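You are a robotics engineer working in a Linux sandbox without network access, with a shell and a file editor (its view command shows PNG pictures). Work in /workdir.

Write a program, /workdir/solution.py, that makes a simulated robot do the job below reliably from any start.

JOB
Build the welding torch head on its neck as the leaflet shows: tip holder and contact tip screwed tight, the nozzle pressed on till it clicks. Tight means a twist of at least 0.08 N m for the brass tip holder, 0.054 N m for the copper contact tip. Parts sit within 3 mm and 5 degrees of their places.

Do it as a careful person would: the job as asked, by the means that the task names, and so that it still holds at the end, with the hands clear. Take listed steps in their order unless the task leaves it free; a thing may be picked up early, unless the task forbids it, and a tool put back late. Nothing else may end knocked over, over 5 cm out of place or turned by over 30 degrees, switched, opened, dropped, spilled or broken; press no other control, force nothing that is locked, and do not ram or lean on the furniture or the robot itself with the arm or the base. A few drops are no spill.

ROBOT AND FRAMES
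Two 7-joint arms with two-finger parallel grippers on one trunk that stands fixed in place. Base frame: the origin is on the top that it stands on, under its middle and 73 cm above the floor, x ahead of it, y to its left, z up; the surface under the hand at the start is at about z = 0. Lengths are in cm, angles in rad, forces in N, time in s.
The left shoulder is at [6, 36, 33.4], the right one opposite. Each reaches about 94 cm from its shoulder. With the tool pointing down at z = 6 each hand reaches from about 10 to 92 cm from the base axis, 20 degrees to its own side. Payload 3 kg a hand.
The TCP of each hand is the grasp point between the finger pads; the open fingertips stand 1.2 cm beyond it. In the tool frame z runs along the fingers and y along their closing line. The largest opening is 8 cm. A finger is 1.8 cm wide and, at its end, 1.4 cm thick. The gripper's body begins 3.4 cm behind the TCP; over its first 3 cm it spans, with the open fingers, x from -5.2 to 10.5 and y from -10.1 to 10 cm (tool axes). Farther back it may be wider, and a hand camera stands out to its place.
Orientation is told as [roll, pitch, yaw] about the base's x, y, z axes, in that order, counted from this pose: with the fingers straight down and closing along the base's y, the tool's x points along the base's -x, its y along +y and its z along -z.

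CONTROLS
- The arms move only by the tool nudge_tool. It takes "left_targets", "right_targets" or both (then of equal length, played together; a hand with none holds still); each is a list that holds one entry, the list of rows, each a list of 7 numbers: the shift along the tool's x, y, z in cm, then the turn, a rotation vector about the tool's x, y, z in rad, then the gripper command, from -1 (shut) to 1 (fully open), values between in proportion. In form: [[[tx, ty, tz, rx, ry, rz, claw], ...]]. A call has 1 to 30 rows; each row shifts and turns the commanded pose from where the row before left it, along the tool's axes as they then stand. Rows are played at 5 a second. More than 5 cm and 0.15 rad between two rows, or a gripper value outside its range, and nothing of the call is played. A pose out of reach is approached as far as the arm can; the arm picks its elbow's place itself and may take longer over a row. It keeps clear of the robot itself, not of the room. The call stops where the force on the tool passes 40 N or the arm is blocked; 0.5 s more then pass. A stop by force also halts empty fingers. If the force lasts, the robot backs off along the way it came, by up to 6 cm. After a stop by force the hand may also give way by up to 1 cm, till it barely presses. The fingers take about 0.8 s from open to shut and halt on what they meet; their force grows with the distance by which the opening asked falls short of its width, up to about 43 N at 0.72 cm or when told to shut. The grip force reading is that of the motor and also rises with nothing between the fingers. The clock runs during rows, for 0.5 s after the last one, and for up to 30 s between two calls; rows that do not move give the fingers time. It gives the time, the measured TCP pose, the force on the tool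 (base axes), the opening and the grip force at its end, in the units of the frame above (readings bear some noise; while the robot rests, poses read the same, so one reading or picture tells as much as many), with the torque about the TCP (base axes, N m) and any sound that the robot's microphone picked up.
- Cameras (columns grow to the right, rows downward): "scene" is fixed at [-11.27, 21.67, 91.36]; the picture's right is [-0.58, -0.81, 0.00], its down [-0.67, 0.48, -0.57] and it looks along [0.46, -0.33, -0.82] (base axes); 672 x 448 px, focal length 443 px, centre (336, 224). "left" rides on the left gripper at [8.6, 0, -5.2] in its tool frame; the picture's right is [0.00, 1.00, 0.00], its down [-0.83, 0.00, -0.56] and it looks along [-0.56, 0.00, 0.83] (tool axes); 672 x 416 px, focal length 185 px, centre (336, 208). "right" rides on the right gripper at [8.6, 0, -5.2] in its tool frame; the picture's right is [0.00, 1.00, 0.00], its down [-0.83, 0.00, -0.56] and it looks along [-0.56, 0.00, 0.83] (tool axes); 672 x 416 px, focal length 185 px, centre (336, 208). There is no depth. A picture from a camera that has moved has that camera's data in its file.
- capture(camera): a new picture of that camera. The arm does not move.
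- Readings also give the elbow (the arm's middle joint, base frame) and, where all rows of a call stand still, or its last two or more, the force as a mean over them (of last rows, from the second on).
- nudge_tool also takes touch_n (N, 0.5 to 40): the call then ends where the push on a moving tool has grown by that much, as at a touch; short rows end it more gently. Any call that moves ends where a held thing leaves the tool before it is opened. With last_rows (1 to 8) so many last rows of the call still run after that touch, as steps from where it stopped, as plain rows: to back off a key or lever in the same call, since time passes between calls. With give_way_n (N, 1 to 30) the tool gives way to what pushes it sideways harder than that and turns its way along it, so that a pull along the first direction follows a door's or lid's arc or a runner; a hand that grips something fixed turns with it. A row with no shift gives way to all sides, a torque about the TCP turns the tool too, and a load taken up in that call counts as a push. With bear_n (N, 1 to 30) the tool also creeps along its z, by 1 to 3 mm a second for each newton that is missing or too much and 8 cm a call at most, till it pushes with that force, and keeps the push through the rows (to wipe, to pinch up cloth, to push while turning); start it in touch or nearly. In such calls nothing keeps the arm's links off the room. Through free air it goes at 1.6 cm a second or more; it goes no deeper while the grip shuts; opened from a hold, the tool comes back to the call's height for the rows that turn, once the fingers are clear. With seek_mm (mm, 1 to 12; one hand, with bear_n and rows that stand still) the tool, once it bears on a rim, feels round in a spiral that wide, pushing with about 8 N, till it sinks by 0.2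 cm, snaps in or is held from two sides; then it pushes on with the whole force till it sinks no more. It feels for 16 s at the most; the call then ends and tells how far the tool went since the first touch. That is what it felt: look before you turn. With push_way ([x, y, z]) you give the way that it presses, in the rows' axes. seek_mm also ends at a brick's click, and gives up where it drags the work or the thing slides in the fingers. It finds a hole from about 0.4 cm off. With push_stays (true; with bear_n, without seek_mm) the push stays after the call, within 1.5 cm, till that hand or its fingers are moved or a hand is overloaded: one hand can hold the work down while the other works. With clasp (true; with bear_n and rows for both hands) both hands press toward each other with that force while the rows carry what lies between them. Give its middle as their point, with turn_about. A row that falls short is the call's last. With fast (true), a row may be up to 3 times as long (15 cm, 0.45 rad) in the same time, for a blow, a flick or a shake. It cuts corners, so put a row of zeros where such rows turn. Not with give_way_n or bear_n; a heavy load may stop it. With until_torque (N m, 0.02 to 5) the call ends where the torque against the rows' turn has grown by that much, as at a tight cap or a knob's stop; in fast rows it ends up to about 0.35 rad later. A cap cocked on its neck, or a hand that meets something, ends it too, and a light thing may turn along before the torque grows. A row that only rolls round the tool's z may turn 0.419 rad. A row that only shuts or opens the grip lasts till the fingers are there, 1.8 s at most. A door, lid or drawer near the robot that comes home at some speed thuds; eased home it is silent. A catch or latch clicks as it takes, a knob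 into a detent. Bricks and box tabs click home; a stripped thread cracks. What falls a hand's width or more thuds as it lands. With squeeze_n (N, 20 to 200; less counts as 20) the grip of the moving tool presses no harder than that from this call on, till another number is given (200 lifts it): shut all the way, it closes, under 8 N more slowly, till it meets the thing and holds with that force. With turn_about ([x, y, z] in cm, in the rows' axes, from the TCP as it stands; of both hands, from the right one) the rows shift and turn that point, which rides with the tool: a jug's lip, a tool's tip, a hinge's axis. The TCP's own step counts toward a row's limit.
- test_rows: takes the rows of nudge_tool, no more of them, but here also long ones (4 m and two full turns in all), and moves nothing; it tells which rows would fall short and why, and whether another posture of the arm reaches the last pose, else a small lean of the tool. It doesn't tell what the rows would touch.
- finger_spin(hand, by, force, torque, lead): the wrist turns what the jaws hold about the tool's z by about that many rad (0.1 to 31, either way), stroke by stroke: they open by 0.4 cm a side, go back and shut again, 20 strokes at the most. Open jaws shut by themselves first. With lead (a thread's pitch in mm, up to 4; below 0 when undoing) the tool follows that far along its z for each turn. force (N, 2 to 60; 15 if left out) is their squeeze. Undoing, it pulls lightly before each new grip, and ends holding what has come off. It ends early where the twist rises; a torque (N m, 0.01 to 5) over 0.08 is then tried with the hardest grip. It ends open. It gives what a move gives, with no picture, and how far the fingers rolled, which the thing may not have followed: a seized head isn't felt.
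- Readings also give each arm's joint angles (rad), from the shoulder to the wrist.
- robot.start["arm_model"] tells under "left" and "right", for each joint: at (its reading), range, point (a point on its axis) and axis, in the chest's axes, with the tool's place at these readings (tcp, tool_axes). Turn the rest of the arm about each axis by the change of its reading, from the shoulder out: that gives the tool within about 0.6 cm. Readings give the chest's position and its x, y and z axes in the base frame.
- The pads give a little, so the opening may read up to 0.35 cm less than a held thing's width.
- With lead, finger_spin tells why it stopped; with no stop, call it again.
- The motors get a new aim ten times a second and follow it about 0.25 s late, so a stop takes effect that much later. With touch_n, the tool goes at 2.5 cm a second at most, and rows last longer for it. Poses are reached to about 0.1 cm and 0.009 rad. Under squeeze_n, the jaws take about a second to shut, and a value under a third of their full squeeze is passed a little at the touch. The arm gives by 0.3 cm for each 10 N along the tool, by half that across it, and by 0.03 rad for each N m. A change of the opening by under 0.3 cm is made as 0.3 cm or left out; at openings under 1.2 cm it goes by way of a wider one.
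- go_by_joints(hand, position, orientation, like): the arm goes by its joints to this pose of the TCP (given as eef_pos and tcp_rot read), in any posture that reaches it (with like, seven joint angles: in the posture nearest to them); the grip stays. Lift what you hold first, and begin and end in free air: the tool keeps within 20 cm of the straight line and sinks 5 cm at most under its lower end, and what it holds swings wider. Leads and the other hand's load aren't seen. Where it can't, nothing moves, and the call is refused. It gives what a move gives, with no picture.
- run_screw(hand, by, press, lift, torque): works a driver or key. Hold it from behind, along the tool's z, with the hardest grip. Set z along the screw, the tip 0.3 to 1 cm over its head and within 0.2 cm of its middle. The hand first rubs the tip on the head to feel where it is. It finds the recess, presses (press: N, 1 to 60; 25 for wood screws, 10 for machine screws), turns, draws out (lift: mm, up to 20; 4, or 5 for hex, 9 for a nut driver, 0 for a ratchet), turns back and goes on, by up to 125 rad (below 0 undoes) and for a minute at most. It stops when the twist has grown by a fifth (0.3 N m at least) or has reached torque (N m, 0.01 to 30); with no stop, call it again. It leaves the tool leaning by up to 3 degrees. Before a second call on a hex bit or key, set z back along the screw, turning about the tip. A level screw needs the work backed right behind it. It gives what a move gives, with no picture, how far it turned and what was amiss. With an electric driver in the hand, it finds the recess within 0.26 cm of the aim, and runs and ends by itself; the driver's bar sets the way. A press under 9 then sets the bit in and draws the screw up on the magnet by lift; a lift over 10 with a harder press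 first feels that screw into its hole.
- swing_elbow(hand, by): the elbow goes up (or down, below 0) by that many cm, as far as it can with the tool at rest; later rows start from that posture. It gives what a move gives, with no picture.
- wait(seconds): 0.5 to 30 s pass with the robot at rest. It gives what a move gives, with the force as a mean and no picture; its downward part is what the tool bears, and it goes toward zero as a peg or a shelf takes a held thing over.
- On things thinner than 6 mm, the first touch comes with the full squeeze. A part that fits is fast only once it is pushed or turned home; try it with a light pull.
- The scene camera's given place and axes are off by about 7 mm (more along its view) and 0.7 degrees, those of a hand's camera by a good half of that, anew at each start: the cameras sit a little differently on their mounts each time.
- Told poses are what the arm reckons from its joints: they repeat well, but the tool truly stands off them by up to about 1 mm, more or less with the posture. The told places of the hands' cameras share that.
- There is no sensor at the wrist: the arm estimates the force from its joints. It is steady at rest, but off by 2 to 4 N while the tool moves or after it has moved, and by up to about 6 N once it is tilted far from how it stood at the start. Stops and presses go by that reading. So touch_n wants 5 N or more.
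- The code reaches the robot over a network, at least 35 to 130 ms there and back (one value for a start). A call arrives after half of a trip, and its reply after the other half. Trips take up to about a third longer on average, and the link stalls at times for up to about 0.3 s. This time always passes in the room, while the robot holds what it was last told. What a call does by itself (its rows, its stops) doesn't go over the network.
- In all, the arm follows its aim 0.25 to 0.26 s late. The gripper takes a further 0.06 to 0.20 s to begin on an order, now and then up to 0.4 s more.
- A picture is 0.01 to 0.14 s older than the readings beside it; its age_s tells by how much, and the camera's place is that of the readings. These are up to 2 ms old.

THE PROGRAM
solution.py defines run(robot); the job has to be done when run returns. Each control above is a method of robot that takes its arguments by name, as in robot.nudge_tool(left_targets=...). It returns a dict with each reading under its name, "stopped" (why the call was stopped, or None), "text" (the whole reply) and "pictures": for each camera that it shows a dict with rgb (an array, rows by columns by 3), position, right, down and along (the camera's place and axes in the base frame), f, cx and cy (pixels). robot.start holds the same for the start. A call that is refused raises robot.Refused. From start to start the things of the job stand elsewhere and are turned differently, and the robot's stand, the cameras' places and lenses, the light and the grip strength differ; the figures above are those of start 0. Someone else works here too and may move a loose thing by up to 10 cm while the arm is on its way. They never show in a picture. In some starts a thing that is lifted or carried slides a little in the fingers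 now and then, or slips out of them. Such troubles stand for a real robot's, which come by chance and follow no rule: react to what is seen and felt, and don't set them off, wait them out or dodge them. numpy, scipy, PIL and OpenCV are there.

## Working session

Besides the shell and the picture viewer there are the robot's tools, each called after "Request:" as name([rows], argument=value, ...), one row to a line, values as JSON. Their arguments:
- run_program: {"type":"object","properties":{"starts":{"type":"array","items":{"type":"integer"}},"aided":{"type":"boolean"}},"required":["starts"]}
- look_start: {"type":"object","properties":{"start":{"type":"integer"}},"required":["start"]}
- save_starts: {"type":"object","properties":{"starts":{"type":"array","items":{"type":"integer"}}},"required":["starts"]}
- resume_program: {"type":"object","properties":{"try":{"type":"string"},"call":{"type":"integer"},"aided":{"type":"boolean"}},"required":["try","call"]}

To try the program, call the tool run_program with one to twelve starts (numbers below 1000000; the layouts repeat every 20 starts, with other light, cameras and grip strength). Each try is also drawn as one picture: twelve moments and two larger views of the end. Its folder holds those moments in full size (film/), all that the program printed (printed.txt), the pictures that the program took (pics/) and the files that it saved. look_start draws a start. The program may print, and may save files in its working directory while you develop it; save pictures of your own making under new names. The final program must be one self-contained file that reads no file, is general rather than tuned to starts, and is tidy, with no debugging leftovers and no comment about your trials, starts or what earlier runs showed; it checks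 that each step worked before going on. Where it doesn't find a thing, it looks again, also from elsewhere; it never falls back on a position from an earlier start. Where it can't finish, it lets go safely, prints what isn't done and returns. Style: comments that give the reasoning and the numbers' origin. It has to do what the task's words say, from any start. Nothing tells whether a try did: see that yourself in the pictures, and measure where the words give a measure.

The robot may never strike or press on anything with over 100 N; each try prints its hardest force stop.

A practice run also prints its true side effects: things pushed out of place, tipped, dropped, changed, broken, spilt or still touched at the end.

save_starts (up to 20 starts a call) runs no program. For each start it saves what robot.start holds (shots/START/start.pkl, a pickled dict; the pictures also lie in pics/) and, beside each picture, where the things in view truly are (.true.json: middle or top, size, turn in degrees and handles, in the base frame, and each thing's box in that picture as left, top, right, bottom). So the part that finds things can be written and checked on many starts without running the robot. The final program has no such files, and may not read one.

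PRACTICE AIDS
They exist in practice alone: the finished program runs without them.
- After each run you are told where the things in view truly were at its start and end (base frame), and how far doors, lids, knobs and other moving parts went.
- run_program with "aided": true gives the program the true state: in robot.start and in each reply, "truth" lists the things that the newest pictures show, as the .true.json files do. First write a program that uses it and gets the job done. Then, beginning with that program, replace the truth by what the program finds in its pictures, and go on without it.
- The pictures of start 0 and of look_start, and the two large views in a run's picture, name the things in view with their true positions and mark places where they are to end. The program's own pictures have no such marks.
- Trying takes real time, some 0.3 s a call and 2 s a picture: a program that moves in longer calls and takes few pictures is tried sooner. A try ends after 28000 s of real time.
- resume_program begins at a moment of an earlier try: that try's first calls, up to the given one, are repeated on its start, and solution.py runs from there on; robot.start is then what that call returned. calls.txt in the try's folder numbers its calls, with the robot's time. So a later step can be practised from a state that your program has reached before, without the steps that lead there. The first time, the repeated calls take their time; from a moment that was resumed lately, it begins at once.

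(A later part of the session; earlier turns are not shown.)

```bash
cd /workdir; cat src/45_room.py src/48_joints.py
```

```text
# ---------------------------------------------------------------- the bench and what stands on it

CELL = 0.2  # cm to a cell of the maps
BENCH = np.stack(np.meshgrid(np.arange(-4, 60, CELL), np.arange(-50, 50, CELL), [0.0], indexing="ij"), -1)[:, :, 0]
# The neck's stand as boxes round the neck's foot, y toward the gas pipe: plate, post, clamp, pipe.
STAND = np.array([((-3.5, -3.9, 0), (3.5, 8.4, 0.7)), ((-2, -3.1, 0), (2, -1.2, 3.2)),
                  ((-1.65, -3.05, 0), (1.65, 1.9, 5.05)), ((-0.8, 1.9, 0), (0.8, 8.2, 3.4))])
PLATE = STAND[0, 1, 2]
SCREWS = np.array([(x, y, 0.55) for x in (-2.7, 2.7) for y in (-3.1, 7.6)])  # the plate's, 0.8 cm across
RACK = np.array([(-2, -2.5, 0), (2, 2.5, 1.2)])
SLEEVE = Shape("neck's sleeve", None, [(0, 1.24), (0.45, 1.24), (0.45, 0.98), (1.95, 0.98)], (0, 0), 5.05)
# The leaflet stands like an easel, 42 cm wide and 26.5 cm high; its face leans back by this much.
LEAN = 0.58
WALL = 66.0  # the hands stay short of this; the wall behind the bench is some 70 cm ahead
# The robot's own fixed parts as balls (x, y, z, radius): the arms' feet, and the mast between
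# them with its foot and bracket.
ROBOT = np.array([(5, y, z, 10) for y in (-36, 36) for z in range(0, 45, 4)] + [(1, 0, z, 3) for z in range(10, 60, 2)]
                 + [(0, 0, 0, 5.5), (0, 0, 3, 5.5), (0, 0, 6, 5.5), (5, 0, 9, 3.8)], float)


def top_view(view, z):
    """A picture redrawn on the level plane at height z, and where that plane is in sight."""
    points = BENCH + z * UP
    return sample(view.rgb, view.project(points)), view.sees(points)


def agreed(maps):
    """The mean of (values, in sight) maps over the views; nil where fewer than two see a place."""
    count = sum(seen.astype(int) for _, seen in maps)
    return (sum(values * seen for values, seen in maps) / np.maximum(count, 1) * (count >= 2)).astype(np.float32)


def peaks(values, blur, count):
    """The bench places of a map's highest peaks, after a blur of so many cm."""
    values = cv2.GaussianBlur(values, (0, 0), blur / CELL)
    tops = (values == ndimage.maximum_filter(values, int(4 * blur / CELL))) & (values > 0.15 * values.max())
    return BENCH[tops][np.argsort(-values[tops])[:count]]


def box_surface(low, high, spacing):
    """Points on the faces of a box."""
    points = grid(*[np.linspace(a, b, int((b - a) / spacing) + 2) for a, b in zip(low, high)])
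    return points[np.any(np.isclose(points, low) | np.isclose(points, high), 1)]


def balls(points, radius):
    return np.column_stack([points, np.broadcast_to(radius, len(points))])


def extent(p, R, boxes):
    """The lowest and the highest coordinates of a hand's boxes in the base frame."""
    middles, halves = p + boxes.mean(1) @ R.T, (boxes[:, 1] - boxes[:, 0]) / 2 @ np.abs(R.T)
    return (middles - halves).min(0), (middles + halves).max(0)


def clearance(p, R, boxes, obstacles):
    """How far a hand's boxes are from the balls, the wall and, fingers apart, the bench."""
    local = R.T @ (obstacles[:, :3] - p).T
    gaps = np.maximum(np.maximum(boxes[:, 0, :, None] - local, local - boxes[:, 1, :, None]), 0)
    nearest = np.min(np.sqrt(np.sum(gaps ** 2, 1).min(0)) - obstacles[:, 3], initial=99)
    low, high = extent(p, R, boxes[2:])
    return min(nearest, low[2] - 0.3, WALL - high[0])


def balls_of(solid, margin=0.1):
    """A solid as rings of small balls."""
    shape = solid.shape
    s, angle = grid(np.linspace(0.01, shape.length - 0.01, int(shape.length / 0.4) + 2), np.arange(12) * np.pi / 6).T
    u, v = across(solid.axis)
    out = np.outer(np.cos(angle), u) + np.outer(np.sin(angle), v)
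    return balls(solid.point(s) + np.interp(s - shape.length / 2, shape.s, shape.r)[:, None] * out, margin)


def find_rectangle(views, box, coloured):
    """The best match, from 0 to 1, of a box's top to a colour, with its middle and its yaw."""
    values = agreed([(coloured(rgb), seen) for rgb, seen in (top_view(view, box[1, 2]) for view in views)])
    cells, matches = grid(*[np.arange(-45, 46) * CELL] * 2, [0.0]), []
    for yaw in np.radians(np.arange(0, 180, 2)):
        outside = np.max((np.abs(cells @ turn(yaw * UP)) - (box[1] - box[0]) / 2)[:, :2], 1).reshape(91, 91)
        # The colour just inside the edge and not just outside; the middle may be covered.
        weights = np.float32(-outside * np.exp(-(outside / 0.8) ** 2))
        match = cv2.filter2D(values, -1, weights / weights[weights > 0].sum())
        matches.append((match.max(), BENCH.reshape(-1, 3)[match.argmax()], yaw))
    return max(matches, key=lambda match: match[0])


def find_rack(views):
    """The middle and axes of the empty rack for contact tips, or None."""
    match, middle, yaw = find_rectangle(
        views, RACK, lambda rgb: np.clip(np.minimum(warmth(rgb), 0.1 - warmth(rgb)) / 0.025, 0, 1))
    return (middle, turn(yaw * UP)) if match > 0.45 else None


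def find_stand(views):
    """The neck and the axes of its stand, or None. The neck is near one end of the blue plate."""
    low, high = STAND[0]
    _, middle, yaw = find_rectangle(views, STAND[0], lambda rgb: np.clip(-warmth(rgb) / 0.12, 0, 1))
    found = []
    for axes in (turn(yaw * UP), turn((yaw + np.pi) * UP)):
        guess = Solid(NECK, middle - axes @ [0, (low[1] + high[1]) / 2, 0] + 8.0 * UP, UP)
        found.append((*search([guess], views, grid(*[np.arange(-0.8, 0.81, 0.1)] * 2, [0.0]))[0], axes))
    score, neck, axes = max(found, key=lambda entry: entry[0])
    return (refine(neck, views, np.eye(3), [0.2, 0.2] + [1e-3] * 4), axes) if score > 0.4 else None


def leaflet_face(views, details, before, half):
    """The face of a leaflet 4 to 30 cm beyond a place, judged `half` cm to each side: a point on its
    foot, and axes with x level into it; or None. Only on the true face does its print look alike
    from all places: by 1.1 to 3.5, against 0.6 at most where there is none."""
    face = grid(np.arange(1, 20, 0.5), np.arange(-half, half + 0.1, 0.5)) @ [[LEAN, 0, 1], [0, 1, 0]]
    feet, matches = before + np.outer(np.arange(4, 30, 0.25), heading(0)), []
    for yaw in np.radians(np.arange(-20, 20.1, 1.0)):
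        points = feet[:, None] + face @ turn(yaw * UP).T
        seen = np.array([sample(detail, view.project(points)) for view, detail in zip(views, details)])
        energy = np.sum(seen ** 2, (0, 2))
        likeness = (np.sum(seen.sum(0) ** 2, 1) - energy) / (energy + 0.1 * len(face))
        matches.append((likeness.max(), feet[likeness.argmax()], turn(yaw * UP)))
    likeness, foot, axes = max(matches, key=lambda match: match[0])
    return (foot, axes) if likeness > 0.85 else None


def leaflet_middle(views, foot, axes):
    """Along its foot, the paper is brighter than the bench from all places; beyond its ends it isn't."""
    feet, paper = foot + np.outer(np.arange(-45, 45, 0.25), axes[:, 1]), []
    face = feet[:, None] + np.outer(np.arange(0.5, 6, 0.5), axes @ [LEAN, 0, 1])
    for view in views:
        lit, bench = (sample(view.rgb, view.project(at)).mean(-1) for at in (face, face * [1, 1, 0] - 5 * axes[:, 0]))
        paper.append(np.where(view.sees(face).all(1), np.percentile(lit, 75, axis=1) - np.median(bench, 1), np.inf))
    paper = np.tanh(np.nan_to_num(np.min(paper, 0), posinf=0) / 15)
    aside = np.abs(np.arange(-25, 25.1, 0.25))
    return feet[np.correlate(paper, np.where(aside < 21, 1 / 21, -1 / 4), "valid").argmax() + len(aside) // 2]


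def find_leaflets(views, neck):
    """The (middle of the foot, axes, half width) of the leaflet behind the neck, and of the
    neighbours' beside it, which are taken to fill the row; nothing if the first doesn't show."""
    details = []
    for view in views:
        grey = view.rgb.mean(2)
        detail = cv2.GaussianBlur(grey, (0, 0), 1.5) - cv2.GaussianBlur(grey, (0, 0), 5)
        details.append(np.pad((np.tanh(detail / 10) * view.unscreened())[1:-1, 1:-1], 1))
    rough = leaflet_face(views, details, neck.at * [1, 1, 0], 10)
    if not rough:
        return []
    before = np.array([neck.at[0], leaflet_middle(views, *rough)[1], 0])
    own = leaflet_face(views, details, before, 20)
    others = [leaflet_face(views, details, before + [0, y, 0], 10) for y in (-53, 53)]
    return [(*own, 21.0)] + [(*other, 28.0) for other in others if other] if own else []


def find_clutter(views, known):
    """The map's cells under other work: broad dark or coloured patches that are not `known`."""
    odd = agreed([((np.ptp(rgb, axis=2) > 0.26 * rgb.max(2)) | (rgb.mean(2) < 64), seen)
                  for rgb, seen in (top_view(view, 0.5) for view in views)])
    disc = cv2.getStructuringElement(cv2.MORPH_ELLIPSE, (21, 21))  # wider than any part or tape
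    broad = cv2.morphologyEx(np.uint8((odd > 0.45) & ~known), cv2.MORPH_OPEN, disc)
    return ndimage.binary_fill_holes(cv2.morphologyEx(broad, cv2.MORPH_CLOSE, disc, iterations=2))


def resting_poses(shape, place):
    """The ways a part can rest on the bench at a place: on either end, or on its side."""
    steps = 36 if shape.length > 5 else 24
    axes = [UP, -UP] + [heading(2 * np.pi * i / steps) for i in range(steps)]
    if shape.reversible:
        axes = axes[:1] + axes[2:2 + steps // 2]
    return [Solid(shape, place + UP * (shape.length / 2 if axis[2] else shape.radius), axis) for axis in axes]


def cells_at(values, points):
    return ndimage.map_coordinates(np.float32(values), (points - BENCH[0, 0]).reshape(-1, 3).T[:2] / CELL, order=1)


def standing_out(solid, values):
    """How much higher a map is on a part than a little way outside it."""
    inside = solid.at + 0.8 * (balls_of(solid)[:, :3] - solid.at)
    rim = np.array([heading(angle) for angle in np.arange(12) * np.pi / 6]) * (solid.shape.radius + 1.1)
    outside = solid.point([0.2, solid.shape.length - 0.2])[:, None] + rim
    return np.clip(cells_at(values, inside).mean() - max(np.percentile(cells_at(values, outside), 70), 0), 0, 1)


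def best_resting_pose(shape, place, floors, views, span, blur):
    """The (score, solid) that fits best within `span` of a place, on a floor at one of these heights."""
    steps = np.linspace(-span, span, 13)
    ranked = [solid for _, solid in search(resting_poses(shape, place), views[:3], grid(steps, steps, floors), blur)]
    # Blur takes more from a standing part, whose mouth lies close inside its outline.
    fitted = [refine(solid, views, np.eye(3), [0.3, 0.3, 0.2, 0.1, 0.1, 0.15], (2 * blur, 2, 1.5))
              for rank, solid in enumerate(ranked) if rank < 3 or solid.axis[2]]
    return search(fitted, views)[0]


def find_part(shape, views, allowed, floors):
    """Where a part may lie, as (score, solid): at the patches of its finish, the pose whose
    outline fits best. The true part scores 0.6 to 0.9."""
    values = agreed([(shape.finish.shows(rgb), seen)
                     for rgb, seen in (top_view(view, shape.radius + 0.3) for view in views)])
    values = ndimage.grey_closing(values, 5)  # over a bore's dark mouth
    blur, found = (shape.radius + shape.length / 2) / 3, []
    # Less the surroundings' share, so that large things of the same finish don't count.
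    for place in peaks((values - cv2.GaussianBlur(values, (0, 0), 3 * blur / CELL)) * allowed, blur, 9):
        seeing = sorted((view for view in views if view.sees(place + UP)),
                        key=lambda view: np.linalg.norm(view.at - place))
        score, solid = best_resting_pose(shape, place, floors(place), seeing, 0.15 * shape.length + 0.4, 1.5)
        if shape.finish.mix or cells_at(allowed, solid.at) > 0.5:  # a leaflet's foot looks like a pale part
            found.append((score * (0.4 + 0.6 * standing_out(solid, values)), solid))
    return found


class Room:
    """What the hands must keep clear of, as small balls, and what blocks the cameras' sight."""

    def __init__(self):
        self.neck, self.boards = None, []
        self.loose = {}  # where each part that is still to be fitted was last seen
        self.built = []  # the parts on the neck
        self.doubted = {shape: [] for shape in PARTS}  # places where a closer look didn't show it

    def survey(self, views):
        """Find the things that stay; false if the neck or the leaflet doesn't show."""
        stand = find_stand(views)
        leaflets = stand and find_leaflets(views, stand[0])
        if not leaflets:
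            return False
        self.place_stand(*stand)
        things, covered = [ROBOT], np.zeros(BENCH.shape[:2], bool)
        for foot, axes, half in leaflets:
            face = np.array([[(0, -half, -1), (1, half, 31)]])
            self.boards.append((foot, frame(axes @ [LEAN, 0, 1], axes[:, 0]), face))
            local = (BENCH - foot) @ axes
            covered |= (local[..., 0] > -0.2) & (np.abs(local[..., 1]) < half)
            # The face and the easel's two ends. The radii are margins for how well each thing was
            # found; there is none at the leaflet's foot, where a part may lie.
            back, y, z = grid(np.arange(0.8, 18), np.linspace(0.3 - half, half - 0.3, int(2 * half)), range(27)).T
            shell = np.column_stack([back + LEAN * z, y, z])[(back < 1) | (np.abs(y) > half - 0.5)]
            things.append(balls(foot + shell @ axes.T, np.interp(shell[:, 2], [1, 4], [0.7, 1.4])))
        clutter = find_clutter(views, self.at_plate(BENCH) | covered)
        things += [balls(BENCH[::5, ::5][clutter[::5, ::5]] + z * UP, 0.7) for z in (1, 3, 5, 7)]  # up to 7 cm high
        self.open_bench = ~covered & ~ndimage.binary_dilation(clutter, np.ones((3, 3)), 12)
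        for x, y, _, radius in ROBOT[ROBOT[:, 2] == 0]:
            self.open_bench &= np.hypot(BENCH[..., 0] - x, BENCH[..., 1] - y) > radius + 1.5
        rack = find_rack(views)
        if rack:
            self.open_bench &= np.any(np.abs((BENCH - rack[0]) @ rack[1]) > RACK[1] + 0.3, -1)
            things.append(balls(rack[0] + box_surface(*RACK, 0.6) @ rack[1].T, 0.4))
        self.fixed = np.vstack(things)
        return True

    def place_stand(self, neck, axes):
        """With a margin of 0.15 cm, but hardly any on top, where a part may lie."""
        base, margin = np.r_[neck.at[:2], 0], [0.1, 0.1, 0]
        self.neck, self.stand = neck, (base, axes)
        things = [balls(base + box_surface(low - margin, high + margin, 0.4) @ axes.T, 0.05) for low, high in STAND]
        things += [balls(base + SCREWS @ axes.T, 0.45), balls_of(self.on_neck(SLEEVE)), balls_of(self.on_neck(NECK))]
        self.stand_balls = np.vstack(things)

    def at_plate(self, places):
        """Which places are on the stand's plate, or within 1.5 cm of it."""
        local = ((places - self.stand[0]) @ self.stand[1])[..., :2]
        return np.all((local > STAND[0, 0, :2] - 1.5) & (local < STAND[0, 1, :2] + 1.5), -1)

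    def floors(self, place):
        return [0.0, PLATE] if self.at_plate(place) else [0.0]

    def locate(self, views, least=0.45):
        """Look for loose parts that score this much; the ones most easily told go first, and then
        claim their places."""
        allowed = self.open_bench.copy()
        for shape in (DIFFUSER, HOLDER, TIP, NOZZLE, RING):
            if shape not in self.built:
                found = [(score - 0.15 * sum(np.linalg.norm(solid.at - at) < 1.5 for at in self.doubted[shape]), solid)
                         for score, solid in find_part(shape, views, allowed, self.floors) if score > least]
                if found:
                    self.loose[shape] = max(found, key=lambda pair: pair[0])[1]
            if shape in self.loose:
                spine = self.loose[shape].point(np.linspace(0, shape.length, 9))
                allowed &= np.linalg.norm((BENCH[:, :, None] - spine)[..., :2], axis=-1).min(2) > shape.radius + 0.3

    def on_neck(self, shape, neck=None):
        """A shape at its seat."""
        return Solid(shape, np.r_[(neck or self.neck).at[:2], shape.seat + shape.length / 2], UP)

    @property
    def top(self):
        return max(shape.seat + shape.length for shape in [NECK] + self.built)

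    def screens(self):
        if not self.neck:
            return []
        column = [(-0.7, -0.7, 0), (0.7, 0.7, max(shape.seat + shape.length for shape in [SLEEVE] + self.built))]
        return [(*self.stand, np.r_[STAND[1:], [column]])] + self.boards

    def obstacles(self, near, but=None):
        """The balls within a hand's size of a place, less those of one part."""
        solids = [self.on_neck(shape) for shape in self.built] + list(self.loose.values())
        found = np.vstack([self.fixed, self.stand_balls]
                          + [balls_of(solid, 0.2) for solid in solids if solid.shape is not but])
        return found[np.linalg.norm(found[:, :3] - near, axis=1) < 32]

    def clearance(self, p, R, opening, held=None):
        """How far a hand at this pose, with what it holds, is from touching anything."""
        boxes = gripper_boxes(opening)
        if held:
            half = np.abs(held.axis) * held.shape.length / 2 + np.sqrt(np.abs(1 - held.axis ** 2)) * held.shape.radius
            boxes = np.r_[boxes, [(held.at - half, held.at + half)]]
        if not self.neck:  # till the survey, all that is known is that the leaflets stand far out
            return min(WALL - extent(p, R, boxes)[1][0], p[2] - (27 if p[0] > 40 else 15))
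        return clearance(p, R, boxes, self.obstacles(p, held and held.shape))


# ---------------------------------------------------------------- the arm's joints

class Joints:
    """One arm's kinematics, from the model that the robot gives. Postures come in batches."""

    def __init__(self, start, hand):
        model = start["arm_model"][hand]
        chest, origin = np.array(start["chest axes"]).T, np.array(start["chest position"])
        self.rest, self.range = np.array(model["at"]), np.array(model["range"])
        self.points = np.array(model["point"]) @ chest.T + origin
        self.axes = unit(np.array(model["axis"]) @ chest.T)
        self.tcp = chest @ model["tcp"] + origin
        self.tool = turn(rotvec_of(chest @ np.array(model["tool_axes"]).T))
        self.shoulder = self.points[0]

    def forward(self, q):
        """The TCP, the tool's axes, and a point and the axis of each joint."""
        turns = turn(((q - self.rest)[..., None] * self.axes).reshape(-1, 3)).reshape(-1, 7, 3, 3)
        R, shift = np.tile(np.eye(3), (len(q), 1, 1)), np.zeros((len(q), 3))
        points, axes = np.empty((2, len(q), 7, 3))
        for i in range(7):
            points[:, i], axes[:, i] = R @ self.points[i] + shift, R @ self.axes[i]
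            R = R @ turns[:, i]
            shift = points[:, i] - R @ self.points[i]
        return R @ self.tcp + shift, R @ self.tool, points, axes

    def solve(self, p, R, q, lean):
        """Newton's method from postures q, with the elbow `lean` cm to the left of the upright
        plane through shoulder and wrist (None: as it is). Returns the postures and which of
        them reach the pose."""
        left = unit(np.cross(UP, p - 20 * R[:, 2] - self.shoulder))
        if lean is None:
            lean = (self.forward(q)[2][:, 3] - self.shoulder) @ left
        for _ in range(30):
            at, tool, points, axes = self.forward(q)
            miss = np.column_stack([(p - at) / 30, rotvec_of(R @ tool.transpose(0, 2, 1)),
                                    (lean - (points[:, 3] - self.shoulder) @ left) / 30])
            elbow = np.cross(axes, points[:, 3:4] - points) @ left * (np.arange(7) < 3)
            J = np.concatenate([np.cross(axes, at[:, None] - points) / 30, axes, elbow[..., None] / 30], 2)
            step = np.linalg.solve(J @ J.transpose(0, 2, 1) + 1e-3 * np.eye(7), J @ miss[..., None])[..., 0]
            q = q + step / np.maximum(1, 2 * np.abs(step).max(1, keepdims=True))
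            q = np.clip(q, self.range[:, 0] + 0.08, self.range[:, 1] - 0.08)
            if np.abs(step).max() < 1e-3:
                break
        return q, np.linalg.norm(miss[:, :6], axis=1) < 3e-3

    def postures(self, p, R, near):
        """Postures that reach a pose, the easiest first: joints mid-range, elbow upright, and
        not far from `near`."""
        out = p - 20 * R[:, 2] - self.shoulder  # the wrist lies 20 cm behind the TCP
        bearing = self.axes[0, 2] * np.arctan2(out[1], out[0])
        lean, roll = np.meshgrid([0.0, -7, 7, -14, 14], [-2.7, -0.8, 1.1])
        seeds = np.array([[bearing, 0.3, 0, 2.3, 0, 0.7, r] for r in roll.ravel()])
        q, reached = self.solve(p, R, seeds, lean.ravel())
        strain = (q - self.range.mean(1)) / np.ptp(self.range, axis=1) * 2
        cost = (np.sum(strain ** 8 + 0.02 * (q - near) ** 2, 1) + 0.1 * q[:, 2] ** 2
                + 0.3 * (lean.ravel() / 14) ** 2)
        found = []
        for i in np.argsort(cost):
            # With the upper arm twisted further, the arm can hardly get from one place to the next.
            if reached[i] and abs(q[i, 2]) < 1.3 and all(np.abs(q[i] - other).max() > 0.15 for other in found):
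                found.append(q[i])
        return found
```

```bash
cd /workdir; cat src/50_arm.py src/55_grasps.py src/60_sight.py
```

```text
# ---------------------------------------------------------------- moving an arm

class Trouble(Exception):
    """A step went wrong, in a way that a fresh attempt may mend."""


TRAVEL_Z = 21.0  # over the finished head (13.3) with 5 cm of nozzle out of the fingers
HIGH_Z = 35.0    # over the leaflets (26.5), also where a move by joints sinks its 5 cm
# At rest the hand is high out to its own side, and the shoulder's housing, which stands out
# along the second joint's axis, is turned away from the work. The way there leads through a
# tucked posture, so that the hand doesn't swing out toward the wall.
REST = np.array([-1.75, 0.1, 1.3, 1.9, -0.1, 1.28, -0.5])
TUCKED = np.array([-0.5, -0.5, 0.0, 2.35, 0.0, 1.28, -0.5])
STILL = [np.zeros(6)]  # a row without a move


def line(start, end, step, roll=0.0):
    """Poses along the straight line from one to another, `step` cm and 0.12 rad apart at most.
    The tool tilts and rolls the shortest way, and then rolls by `roll` more."""
    (p, R), (q, S) = start, end
    tilt = bend(R[:, 2], S[:, 2])
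    tilt, roll = rotvec_of(tilt), rotvec_of((tilt @ R).T @ S) + [0, 0, roll]
    n = int(np.ceil(max(np.linalg.norm(q - p) / step, np.linalg.norm(tilt + R @ roll) / 0.12, 1)))
    return [(p + t * (q - p), turn(t * tilt) @ R @ turn(t * roll)) for t in np.linspace(0, 1, n + 1)]


def rows_through(poses):
    return [np.r_[(q - p) @ R, rotvec_of(R.T @ S)] for (p, R), (q, S) in zip(poses, poses[1:])]


class Arm:
    """One arm with its gripper and camera."""

    def __init__(self, cell, hand):
        self.cell, self.hand = cell, hand
        self.joints = Joints(cell.robot.start, hand)
        self.side = np.sign(self.joints.shoulder[1])
        self.claw, self.aim = 1.0, (self.p, self.R)  # as last commanded
        self.mount, self.gain = None, None  # the camera's calibration
        self.neck = None  # where this arm's own readings put the neck
        self.held = None  # the Solid between the fingers, in the tool frame
        self.unreached = []  # poses that it has failed to get to

    def read(self, name):
        return np.array(self.cell.reply[f"{self.hand}_{name}"], float)

    @property
    def p(self):
        return self.read("eef_pos")

    @property
    def R(self):
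        return Rotation.from_euler("xyz", self.read("tcp_rot")).as_matrix() @ TOOL_DOWN

    @property
    def opening(self):
        return float(self.read("opening"))

    @property
    def resting(self):
        return np.abs(self.read("joint angles") - REST).max() < 0.4

    def roll_room(self):
        """How much farther the wrist can roll one way about the tool's z than the other."""
        q = self.read("joint angles")
        return (self.joints.range[6].mean() - q[6]) * (self.joints.forward(q[None])[3][0, 6] @ self.R[:, 2])

    def call(self, control, aim=None, **arguments):
        """Run a control, keep its readings, and return why it stopped, if it did.

        Rows count from the commanded pose, round which the tool scatters by about 0.05 cm. That
        pose is the call's `aim` if the tool got there, and otherwise where the tool is."""
        self.cell.reply = getattr(self.cell.robot, control)(**arguments)
        stopped = self.cell.reply["stopped"]
        there = aim and not stopped and np.linalg.norm(self.p - aim[0]) < 0.15 and angle_between(self.R, aim[1]) < 0.015
        self.aim = aim if there else (self.p, self.R)
        return stopped

    def targets(self, rows):
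        return {f"{self.hand}_targets": [[[*map(float, row), self.claw] for row in rows]]}

    def play(self, rows, **options):
        for i in range(0, len(rows), 30):
            p, R = self.aim
            for row in rows[i:i + 30]:
                p, R = p + R @ row[:3], R @ turn(row[3:])
            stopped = self.call("nudge_tool", (p, R), **self.targets(rows[i:i + 30]), **options)
            if stopped:
                return stopped
        return None

    def rows(self, p, R=None, step=3.0):
        """Rows along the straight line to a pose."""
        return rows_through(line(self.aim, (p, self.aim[1] if R is None else R), step))

    def follow(self, way):
        """Go through poses in free air; three still rows let the arm settle."""
        stopped = self.play(rows_through(way) + 3 * STILL)
        self.check_hold()
        if stopped or np.linalg.norm(self.p - way[-1][0]) > 0.4 or angle_between(self.R, way[-1][1]) > 0.04:
            raise Trouble(f"the {self.hand} hand did not get where it was sent")

    def move(self, p, R=None):
        self.follow(line(self.aim, (p, self.aim[1] if R is None else R), 3.0))

    def feel(self, p, R=None, force=7.0):
        """Go slowly toward a pose until something pushes back; true if it did.

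        The force estimate wanders by up to 4 N on the move, so 7 N is a sure touch."""
        return bool(self.play(self.rows(p, R, 0.3) + 2 * STILL, touch_n=force))

    def seek(self):
        """Feel round with the held part for a hole or a peg; true if it is then held sideways."""
        stopped = self.play(5 * STILL, bear_n=8, seek_mm=4, push_way=(-self.held.axis).tolist())
        return "held from two sides" in (stopped or "")

    def rise(self, z):
        """Straight up, as far as the arm can."""
        if self.p[2] < z - 1:
            self.play(self.rows(np.r_[self.aim[0][:2], z]) + STILL)
            self.check_hold()

    def jump(self, p, R, postures, checked=True):
        """Go by joints in the first of these postures whose way is clear; true if there was one."""
        now = self.read("joint angles")
        for q in postures:
            way = self.joints.forward(now + np.linspace(0, 1, 17)[:, None] * (q - now))[:2]
            # Where the joints' even way sinks more than 5 cm, the robot takes one of its own.
            if checked and (way[0][:, 2].min() < min(self.p[2], p[2]) - 5 or not self.is_clear(zip(*way))):
                continue
            try:
                stopped = self.call("go_by_joints", (p, R), hand=self.hand, position=p.tolist(), like=q.tolist(),
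                                    orientation=Rotation.from_matrix(R @ TOOL_DOWN).as_euler("xyz").tolist())
            except self.cell.robot.Refused:
                continue
            self.check_hold()
            if stopped:
                raise Trouble(f"the {self.hand} arm was stopped on its way")
            return True
        return False

    def take_posture(self, q):
        (p,), (R,), _, _ = self.joints.forward(q[None])
        for z in (TRAVEL_Z, HIGH_Z):
            self.rise(z)
            if self.jump(p, R, [q]):
                return
        # From high up and close in, any way that the robot may choose keeps off the bench and the wall.
        self.play(self.rows(np.r_[min(self.p[0], 30), self.p[1], HIGH_Z]))
        if not self.jump(p, R, [q], checked=False):
            self.move(p, R)

    def rest(self):
        """Out of the other arm's way and out of its pictures."""
        if not self.resting:
            self.take_posture(TUCKED)
            self.take_posture(REST)

    def postures(self, p, R, then):
        """The postures for a pose from which the arm can go on to the pose `then`."""
        postures = np.array(self.joints.postures(p, R, self.read("joint angles")))
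        return list(postures[self.joints.solve(*then, postures, None)[1]]) if len(postures) else []

    def test(self, poses):
        """What the robot says about a way through these poses; nothing moves."""
        return self.cell.robot.test_rows(**self.targets(rows_through([self.aim, *poses])))["text"]

    def reaches(self, p, R):
        """Whether the joints allow a pose and the way down to it, clear of the robot's own body."""
        if (any(np.linalg.norm(p - q) < 8 and angle_between(R, S) < 0.4 for q, S in self.unreached)
                or not self.postures(np.r_[p[:2], max(p[2], TRAVEL_Z)], R, (p, R))):
            return False
        self.cell.other(self).rest()
        return not any("no clear posture" in self.test([(p + z * UP, R)]) for z in (3.5, 0))

    def glide(self, p, R, then):
        """Go up, across and down in straight lines, no higher than need be, so that a part that
        slips out doesn't fall far; false if no such way is clear. The wrist may have to roll the
        long way round."""
        for z, roll in grid([5, 8, 11, 14, 17, TRAVEL_Z, HIGH_Z], [0, -2 * np.pi, 2 * np.pi]):
            start = np.r_[self.aim[0][:2], max(z, min(self.aim[0][2], p[2]))], self.aim[1]
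            end = np.r_[p[:2], max(z, p[2])], R
            level = line(start, end, 3.0, roll)
            sparse = line(self.aim, start, 7.0) + level[1::3] + line(end, then, 7.0)  # a test takes 30 rows
            if (len(level) < 52 and all(self.clearance(*pose) > 1.2 for pose in level)
                    and "every row is in reach" in self.test(sparse)):
                # A pose that comes twice is a row at rest, which keeps a corner from being cut.
                self.follow(line(self.aim, start, 3.0) + level + line(end, (p, R), 3.0))
                return True
        return False

    def swing(self, p, R, then):
        """Go by joints to above a pose, and glide down from there; false if no way is clear.

        Failing all else, the swing ends in the open, where it doesn't near the wall, and from
        where the hand can pass under the other arm's shoulder."""
        for over in (np.r_[p[:2], max(p[2], TRAVEL_Z)], np.r_[p[:2], HIGH_Z], np.array([26, p[1] / 2, HIGH_Z])):
            self.rise(over[2])
            if self.jump(over, R, self.postures(over, R, then)) and self.glide(p, R, then):
                return True
        return False

    def travel(self, p, R, then=None):
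        """Go to a pose, in a posture that also suits the pose `then`."""
        held, ways = self.held, [self.glide, self.swing] if self.held else [self.swing, self.glide]
        if self.resting:
            self.take_posture(TUCKED)
        try:
            if self.is_near(p, R):
                self.move(p, R)
            elif not any(way(p, R, then or (p, R)) for way in ways):
                self.take_posture(TUCKED)
                if not any(way(p, R, then or (p, R)) for way in ways):
                    raise Trouble(f"the {self.hand} arm finds no clear way")
        except Trouble:
            if self.held is held:  # a slip says nothing about the pose
                self.unreached.append((p, R))
            raise

    def is_near(self, p, R):
        """Whether a short straight move through free air leads to a pose."""
        return (np.linalg.norm(p - self.p) < 12 and angle_between(self.R, R) < 0.6
                and self.is_clear(line(self.aim, (p, R), 1.0)))

    def clearance(self, p, R):
        return self.cell.room.clearance(p, R, self.opening, self.held)

    def is_clear(self, way):
        """Whether a way keeps 2 cm from everything, or about as much as its ends do."""
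        room = [self.clearance(*pose) for pose in way]
        return min(room) >= min(2.0, room[0] - 0.3, room[-1] - 0.3)

    def set_opening(self, width):
        self.claw = float(np.clip(width / 4 - 1, -1, 1))
        self.play(STILL)

    def grip(self, solid):
        """Shut on a part, which the pads then centre and turn parallel to themselves."""
        shape, local = solid.shape, solid.into(self.p, self.R)
        endwise = abs(local.axis[1]) > 0.85
        self.claw = -1.0
        self.play(STILL, squeeze_n=25 if shape in (RING, DIFFUSER) else 40)  # the others are metal
        # The pads give, so the opening reads up to 0.35 cm short.
        if not -0.45 < self.opening - (shape.length if endwise else 2 * shape.radius) < 0.2:
            raise Trouble(f"the fingers did not close on the {shape.name}")
        self.held = Solid(shape, local.at * [1, 0, 1], unit(local.axis * ([0, 1, 0] if endwise else [1, 0, 1])))

    def let_go(self, spare=1.6):
        self.held = None
        self.set_opening(self.opening + spare)

    def check_hold(self):
        """Shut fingers close further once the part has left them."""
        if self.held and self.opening < 0.5:
            name, self.held = self.held.shape.name, None
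            raise Trouble(f"the {name} slipped out of the fingers")

    def picture(self):
        return self.cell.robot.capture(camera=self.hand)["pictures"][self.hand]

    def look(self):
        """A picture from the settled arm, with the camera placed by its own calibration."""
        at, axes = mounted(self.mount)
        hands = [(arm.p, arm.R, gripper_boxes(arm.opening)[:5 if arm is self else None]) for arm in self.cell.arms]
        return View(self.picture(), self.p + self.R @ at, self.R @ axes, hands + self.cell.room.screens(), self.gain)


# ---------------------------------------------------------------- choosing a grasp

class Grasp(NamedTuple):
    """A pose and an opening for the fingers, and what it is good for: "fit" (the part can go
    straight onto the neck), "pass" (to the other hand), "shift" (to a free place on the bench,
    and into a better pose) or "drag" (a fingertip draws it out of a corner, along `way`)."""
    purpose: str
    p: np.ndarray
    R: np.ndarray
    opening: float
    cost: float
    way: np.ndarray = None


FINGER_GAP = 0.13  # under the fingertips, which reach 1.2 cm beyond the TCP and are 1.8 cm wide


def standing(solid):
    return abs(solid.axis[2]) > 0.85


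def off_bench(grasp):
    sunk = FINGER_GAP - extent(grasp.p, grasp.R, gripper_boxes(grasp.opening)[:2])[0][2]
    return grasp._replace(p=grasp.p + UP * max(sunk, 0))


def grasps_from_above(solid):
    """A standing part by its upper end; in a tight place with the hand leaning, or higher up."""
    shape, upright = solid.shape, solid.axis[2] > 0
    height, up = (shape.top_grip, solid.axis) if upright else (shape.length - shape.top_grip, -solid.axis)
    pitches, yaws = np.radians([0, 10, -10, 20, -20, -25, 30, 40]), np.radians(np.arange(0, 360, 15))
    for pitch, higher, yaw in grid(pitches, [0, 0.4], yaws):
        R = frame(-up, -heading(yaw)) @ turn([0, pitch, 0])
        # The pads' lower ends, 0.7 cm beyond the TCP, stay on the part's axis.
        p = solid.point(height) - 0.7 * (up + R[:, 2]) + higher * up
        yield off_bench(Grasp("fit" if upright else "shift", p, R, 2 * shape.radius + 1.4, 4 * abs(pitch) + 2 * higher))


def side_grasp(solid, purpose, height, opening, skew=0.0, pitch=0.0, cost=0.0):
    """Over the point that far up a lying part. Without skew, the camera is at its bottom end."""
    over = unit(UP - solid.axis * solid.axis[2])
    R = turn(skew * over) @ frame(-over, -solid.axis) @ turn([0, pitch, 0])
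    reach = 1.2 * np.cos(pitch) + 0.9 * abs(np.sin(pitch))
    p = solid.point(height) + over * max(reach + FINGER_GAP - solid.shape.radius, 0)
    return off_bench(Grasp(purpose, p, R, opening, cost))


def passing_grasps(solid):
    if solid.shape.low_grip:
        for lying in (solid, solid.flipped())[:1 + solid.shape.reversible]:
            for spare, cost in ((1.6, 0.0), (1.0, 0.5)):
                yield side_grasp(lying, "pass", solid.shape.low_grip, 2 * solid.shape.radius + spare, cost=cost)


def shifting_grasps(solid):
    """Any hold on a lying part. One that is askew turns the part as the fingers close."""
    length, width = solid.shape.length, 2 * solid.shape.radius
    for pitch, flip in grid(np.radians([0, -10, 10, -20, 20, 30, 40]), [0, np.pi]):
        for share, skew in grid([0.5, 0.3, 0.7, 0.15, 0.85], np.radians([0, -12, 12, -24, 24])):
            yield side_grasp(solid, "shift", share * length, width + 1.0 + 2.2 * abs(skew), skew + flip, pitch,
                             abs(pitch) + 2 * abs(skew) + 3 * abs(share - 0.5))
        if length < 4:  # end to end; beside a wall, with only one half of the pads
            grasp = side_grasp(solid, "shift", length / 2, length + 1.0, np.pi / 2 + flip, pitch, abs(pitch) + 0.7)
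            for aside in (0.0, -0.3, 0.3, -0.55, 0.55):
                yield grasp._replace(p=grasp.p + aside * np.cross(UP, solid.axis), cost=grasp.cost + 2 * abs(aside))


def freedom(points, things):
    """The room for a hand round some places, up to 6 cm: the level gap to each thing, less its height."""
    gaps = np.linalg.norm((things[:, :3] - points[..., None, :])[..., :2], axis=-1) - things[:, 3]
    return min(np.min(gaps - np.minimum(things[:, 2], 5)), 6)


def dragging_grasps(solid, things):
    """A fingertip pressed on a part draws it along, as the pad grips better than the bench does.
    Across its axis a lying part rolls instead: half as far as the finger goes, and as far again
    along the fingertip, which limits the way. The tips of both shut fingers serve, or one open one."""
    shape, rolls, slides = solid.shape, not standing(solid), [0, -3, 3, -6, 6]
    along = unit(solid.axis * [1, 1, 0]) if rolls else heading(0)
    aside, spine = np.cross(UP, along), solid.point([0, shape.length / 2, shape.length])
    tops = (solid.point(np.array([0.5, 0.28, 0.72]) * shape.length) + shape.radius * UP if rolls
            else [solid.at + shape.length / 2 * UP])
    for yaw, pitch, finger in grid(np.radians(np.arange(0, 360, 30)), np.radians([0, -20, 20]), [0, -1, 1]):
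        if rolls and pitch and abs(np.sin(yaw)) > 0.1:
            continue  # the edge of a leaning fingertip has to lie across the part
        R = turn(yaw * UP) @ frame(-UP, -along) @ turn([0, pitch, 0])
        tip = R @ [-0.9 * np.sign(pitch), 4.65 * finger, 1.2]
        half = np.min([0.9, 0.7 if finger else 1.4] / (np.abs(aside @ R[:, :2]) + 1e-6)) - 0.25
        # Of a standing part under the clamp's edge, a leaning fingertip can still cover the outer half.
        begins, way = ((0, -half, half), aside) if rolls else ({0, -1.9 * np.sign(pitch)}, R[:, 0])
        for top, begin in [(top, begin) for top in tops for begin in begins]:
            p, effort = top + begin * way - tip, abs(pitch) + abs(finger) / 2 + (not rolls) * abs(begin)
            if clearance(p, R, gripper_boxes(8.0 * abs(finger)), things) > 0.05:
                for slide, far in grid(slides, [0, -half - begin, half - begin] if rolls else slides)[1:]:
                    gain = freedom(spine + slide * along + far * aside, things)
                    yield Grasp("drag", p, R, 8.0 * abs(finger), effort - gain,
                                slide * along + (1 + rolls) * far * aside)


def clear_grasps(solid, room):
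    """Grasps at which the hand touches nothing else: the most useful kind first, and within a
    kind the easiest and roomiest."""
    things = room.obstacles(solid.at, solid.shape)

    def gap(grasp, shift=0.0):
        return min(clearance(grasp.p + shift, grasp.R, gripper_boxes(grasp.opening), things), 1.5)

    for kind in [grasps_from_above] if standing(solid) else [passing_grasps, shifting_grasps]:
        clear = [grasp for grasp in kind(solid) if gap(grasp) > 0.05]
        yield from sorted(clear, key=lambda grasp: grasp.cost - gap(grasp))
    for grasp in sorted(dragging_grasps(solid, things), key=lambda grasp: grasp.cost):
        if all(gap(grasp, share * grasp.way) > 0.05 for share in np.linspace(1, 0, 7)):
            yield grasp


def follow(grasp, old, new):
    """A grasp moved level with the part, when a closer look has placed that better."""
    R = np.eye(3) if standing(old) else bend(unit(old.axis * [1, 1, 0]), unit(new.axis * [1, 1, 0]))
    return grasp._replace(p=np.r_[(new.at + R @ (grasp.p - old.at))[:2], grasp.p[2]], R=R @ grasp.R)


def free_places(held, room):
    """Poses at which a held part rests on the open bench, with room to take it from either end."""
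    # The hand leans, as far as the bench lets it, so that the part lies level or stands. One that
    # would stand on its head, or a ring on its edge, is leant beyond its balance and left to topple.
    pitch = -((np.arctan2(held.axis[0], held.axis[2]) + np.pi / 4) % (np.pi / 2) - np.pi / 4)
    if abs(held.axis[1]) > 0.85:
        pitch = 0.0
    elif abs(held.axis[0]) > 0.7 if held.shape is RING else held.axis[2] > 0.7 and not held.shape.reversible:
        pitch += 0.7
    lean = turn([0, np.clip(pitch, -0.3, 0.7), 0])
    height = -balls_of(held.out_of(np.zeros(3), TOOL_DOWN @ lean))[:, 2].min()
    # Nearer the robot than this, the arms get in each other's way.
    places = grid(np.arange(20, 39, 2.0), np.arange(-24, 25, 2.0), [0.0])
    places = places[(cells_at(ndimage.binary_erosion(room.open_bench, iterations=15), places) > 0.5)
                    & (np.hypot(places[:, 0] - 6, np.abs(places[:, 1]) - 36) > 26)]
    middle, hand = np.array([28, 0, 0]), gripper_boxes(6.0)
    things = room.obstacles(middle, held.shape)
    places = sorted(places, key=lambda place: 0.1 * np.linalg.norm(place - middle) - freedom(place, things))
    for least in (1.5, 0.3):
        for place in places:
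            for yaw in (np.pi / 2, -np.pi / 2, 0.0, np.pi):
                R = down(yaw) @ lean
                p = off_bench(Grasp("shift", place - R @ held.at * [1, 1, 0] + height * UP, R, 6.0, 0.0)).p
                later = [clearance(place + 1.4 * UP, down(yaw + flip), hand, things) for flip in (0, np.pi)]
                if clearance(p, R, hand, things) > 0.3 and min(later) > least:
                    yield p, R


# ---------------------------------------------------------------- close looks

def viewpoints(solid, room):
    """Poses of the open hand from which its camera sees a part, the nearest first; last those
    from which the view is flat, or the stand hides some of it."""
    along = 0.0 if standing(solid) else np.arctan2(solid.axis[1], solid.axis[0])
    yaws, second_best = along + np.radians([0, 180, 90, -90, 45, -45, 135, -135]), []
    for z, short, yaw in grid([5, 8, 11, 15, 20], [1, -3, 7], yaws):
        p, R = solid.at + z * UP - short * heading(yaw), down(yaw)
        hidden = np.any([behind(screen, p + R @ CAMERA_AT, balls_of(solid)[:, :3]) for screen in room.screens()], 0)
        if hidden.mean() < 0.6 and room.clearance(p, R, 8.0) > 1.5:
            if hidden.mean() < 0.1 and short < 7:
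                yield p, R
            else:
                second_best.append((p, R))
    yield from second_best


def shows(view, solid):
    """Whether a picture agrees with a part being there; it does if it shows too little to tell."""
    count = len(solid.edges(view)[0])
    steps = np.linspace(-0.3, 0.3, 7)
    return count < 25 or search([solid], [view], grid(steps, steps, [0.0]), 1.5)[0][0] * (count + 15) / count > 0.45


def wide_bore_votes(solid, views):
    """Above nil if the tip holder's bottom end shows the wide bore, or its top the narrow one.

    Outward from a dark mouth the picture brightens: 0.40 cm from the axis at the wide bore, 0.26 cm
    at the narrow one. From afar, blur makes the wide one look narrow, so near views count far more."""
    u, v = across(solid.axis)
    circle = np.array([np.cos(angle) * u + np.sin(angle) * v for angle in np.arange(24) * np.pi / 12])
    shifts = grid(*[np.linspace(-0.1, 0.1, 7)] * 2) @ [u, v]
    circles = shifts[:, None, None] + np.array([0.35, 0.45, 0.21, 0.31])[:, None, None] * circle
    votes = 0.0
    for sign, centre in zip((1, -1), solid.point([0, HOLDER.length])):
        facing = [view for view in views
                  if -sign * unit(view.at - centre) @ solid.axis > 0.45 and view.sees(centre + 0.6 * circle).all()]
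        if facing:
            view = min(facing, key=lambda view: np.linalg.norm(view.at - centre))
            green = np.log(sample(view.rgb, view.project(centre + circles))[..., 1] + 3)
            wide, narrow = np.median(green[:, 1::2] - green[:, ::2], 2).max(0)
            likeness = (wide - narrow) / (abs(wide) + abs(narrow) + 0.02)  # over 0.1 if wide, under -0.35 if not
            votes += sign * (likeness + 0.15) * (10 / np.linalg.norm(view.at - centre)) ** 8
    return votes


def settle(solid, views):
    """Refit a loose part to close views, the right way round."""
    shape, loosely = solid.shape, [0.2, 0.2, 0.2, 0.1, 0.1, 0.1]
    guesses = [solid, solid.flipped()] if shape in (TIP, NOZZLE) else [solid]
    # Only from the side does the tip's stub have another outline than its cone.
    square = [view for view in views if abs(unit(view.at - solid.at) @ solid.axis) < 0.4] or views
    solid = search([refine(guess, views, np.eye(3), loosely, (5, 3, 2, 1.5)) for guess in guesses], square)[0][1]
    # A part that is nearly level or upright on the bench or the plate is exactly so.
    axis = UP * np.sign(solid.axis[2]) if standing(solid) else unit(solid.axis * [1, 1, 0])
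    height = shape.length / 2 if standing(solid) else shape.radius
    for floor in (0.0, PLATE):
        if axis @ solid.axis > np.cos(0.2) and abs(solid.at[2] - height - floor) < 0.3:
            resting = Solid(shape, np.r_[solid.at[:2], height + floor], axis)
            solid = refine(resting, views, np.eye(3), [0.2, 0.2, 0.05, 1e-3, 1e-3, 0.1])
    if shape.reversible:
        return solid.flipped() if solid.axis[2] < -0.85 else solid
    return solid.flipped() if shape is HOLDER and wide_bore_votes(solid, views) < 0 else solid


def refit_held(solid, view, p, R):
    """A held part after a look by the hand that holds it.

    Between the pads it can only slide and swing. One camera can't tell a slide from a shift
    along the line of sight, so it is taken to have slid the way that its weight pulls, and only
    if that fits clearly better than any place within 0.12 cm of where it was."""
    steps = np.linspace(-0.12, 0.12, 7)
    stayed = search([solid], [view], grid(steps / 2, steps, [0.0]) @ view.axes.T)[0][0]
    fall = unit(R[:, 1] * R[2, 1] - UP)
    swings = [turn(angle * R[:, 1]) for angle in np.arange(-0.7, 0.71, 0.05)]
    guesses = [Solid(solid.shape, p + S @ (solid.at - p), S @ solid.axis) for S in swings]
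    score, moved = search(guesses, [view], np.outer(np.arange(-0.3, 1.5, 0.05), fall))[0]
    if score < max(stayed + 0.08, 0.4):
        return solid
    return refine(moved, [view], frame(fall, R[:, 1]), [1e-3, 0.03, 0.2, 0.05, 1e-3, 1e-3])


def wall_share(solid, view):
    """How much of the wall that an upright part turns to the camera has the part's colour."""
    shape, front = solid.shape, (view.at - solid.at)
    height, angle = grid(np.linspace(0.15, 0.85, 8) * shape.length, np.linspace(-0.7, 0.7, 7)).T
    out = np.array([heading(a) for a in angle + np.arctan2(front[1], front[0])])
    wall = solid.point(height) + np.interp(height - shape.length / 2, shape.s, shape.r)[:, None] * out
    rgb = sample(view.rgb, view.project(wall)[None])
    # What a pale part covers on the neck is brass, red or copper.
    like = shape.finish.shows(rgb) if shape.finish.mix else np.ptp(rgb, axis=-1) < 0.25 * rgb.max(-1)
    seen = view.sees(wall)
    return np.sum(like * seen) / max(seen.sum(), 1)


def find_on_neck(seated, views):
    """A part where it stands on the neck, at or above its seat; None if it doesn't show there."""
    score, solid = search([seated._replace(at=seated.at + lift * UP) for lift in np.arange(-0.3, 5.5, 0.1)],
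                          views, grid([-0.1, 0, 0.1], [-0.1, 0, 0.1], [0.0]), 1.5)[0]
    solid = refine(solid, views, np.eye(3), [0.1, 0.1, 0.2, 0.02, 0.02, 1e-3])
    # Outline and colour add up to over 1.5 if it is there, and otherwise to under 1.
    return solid if search([solid], views)[0][0] + np.mean([wall_share(solid, view) for view in views]) > 1.25 else None
```

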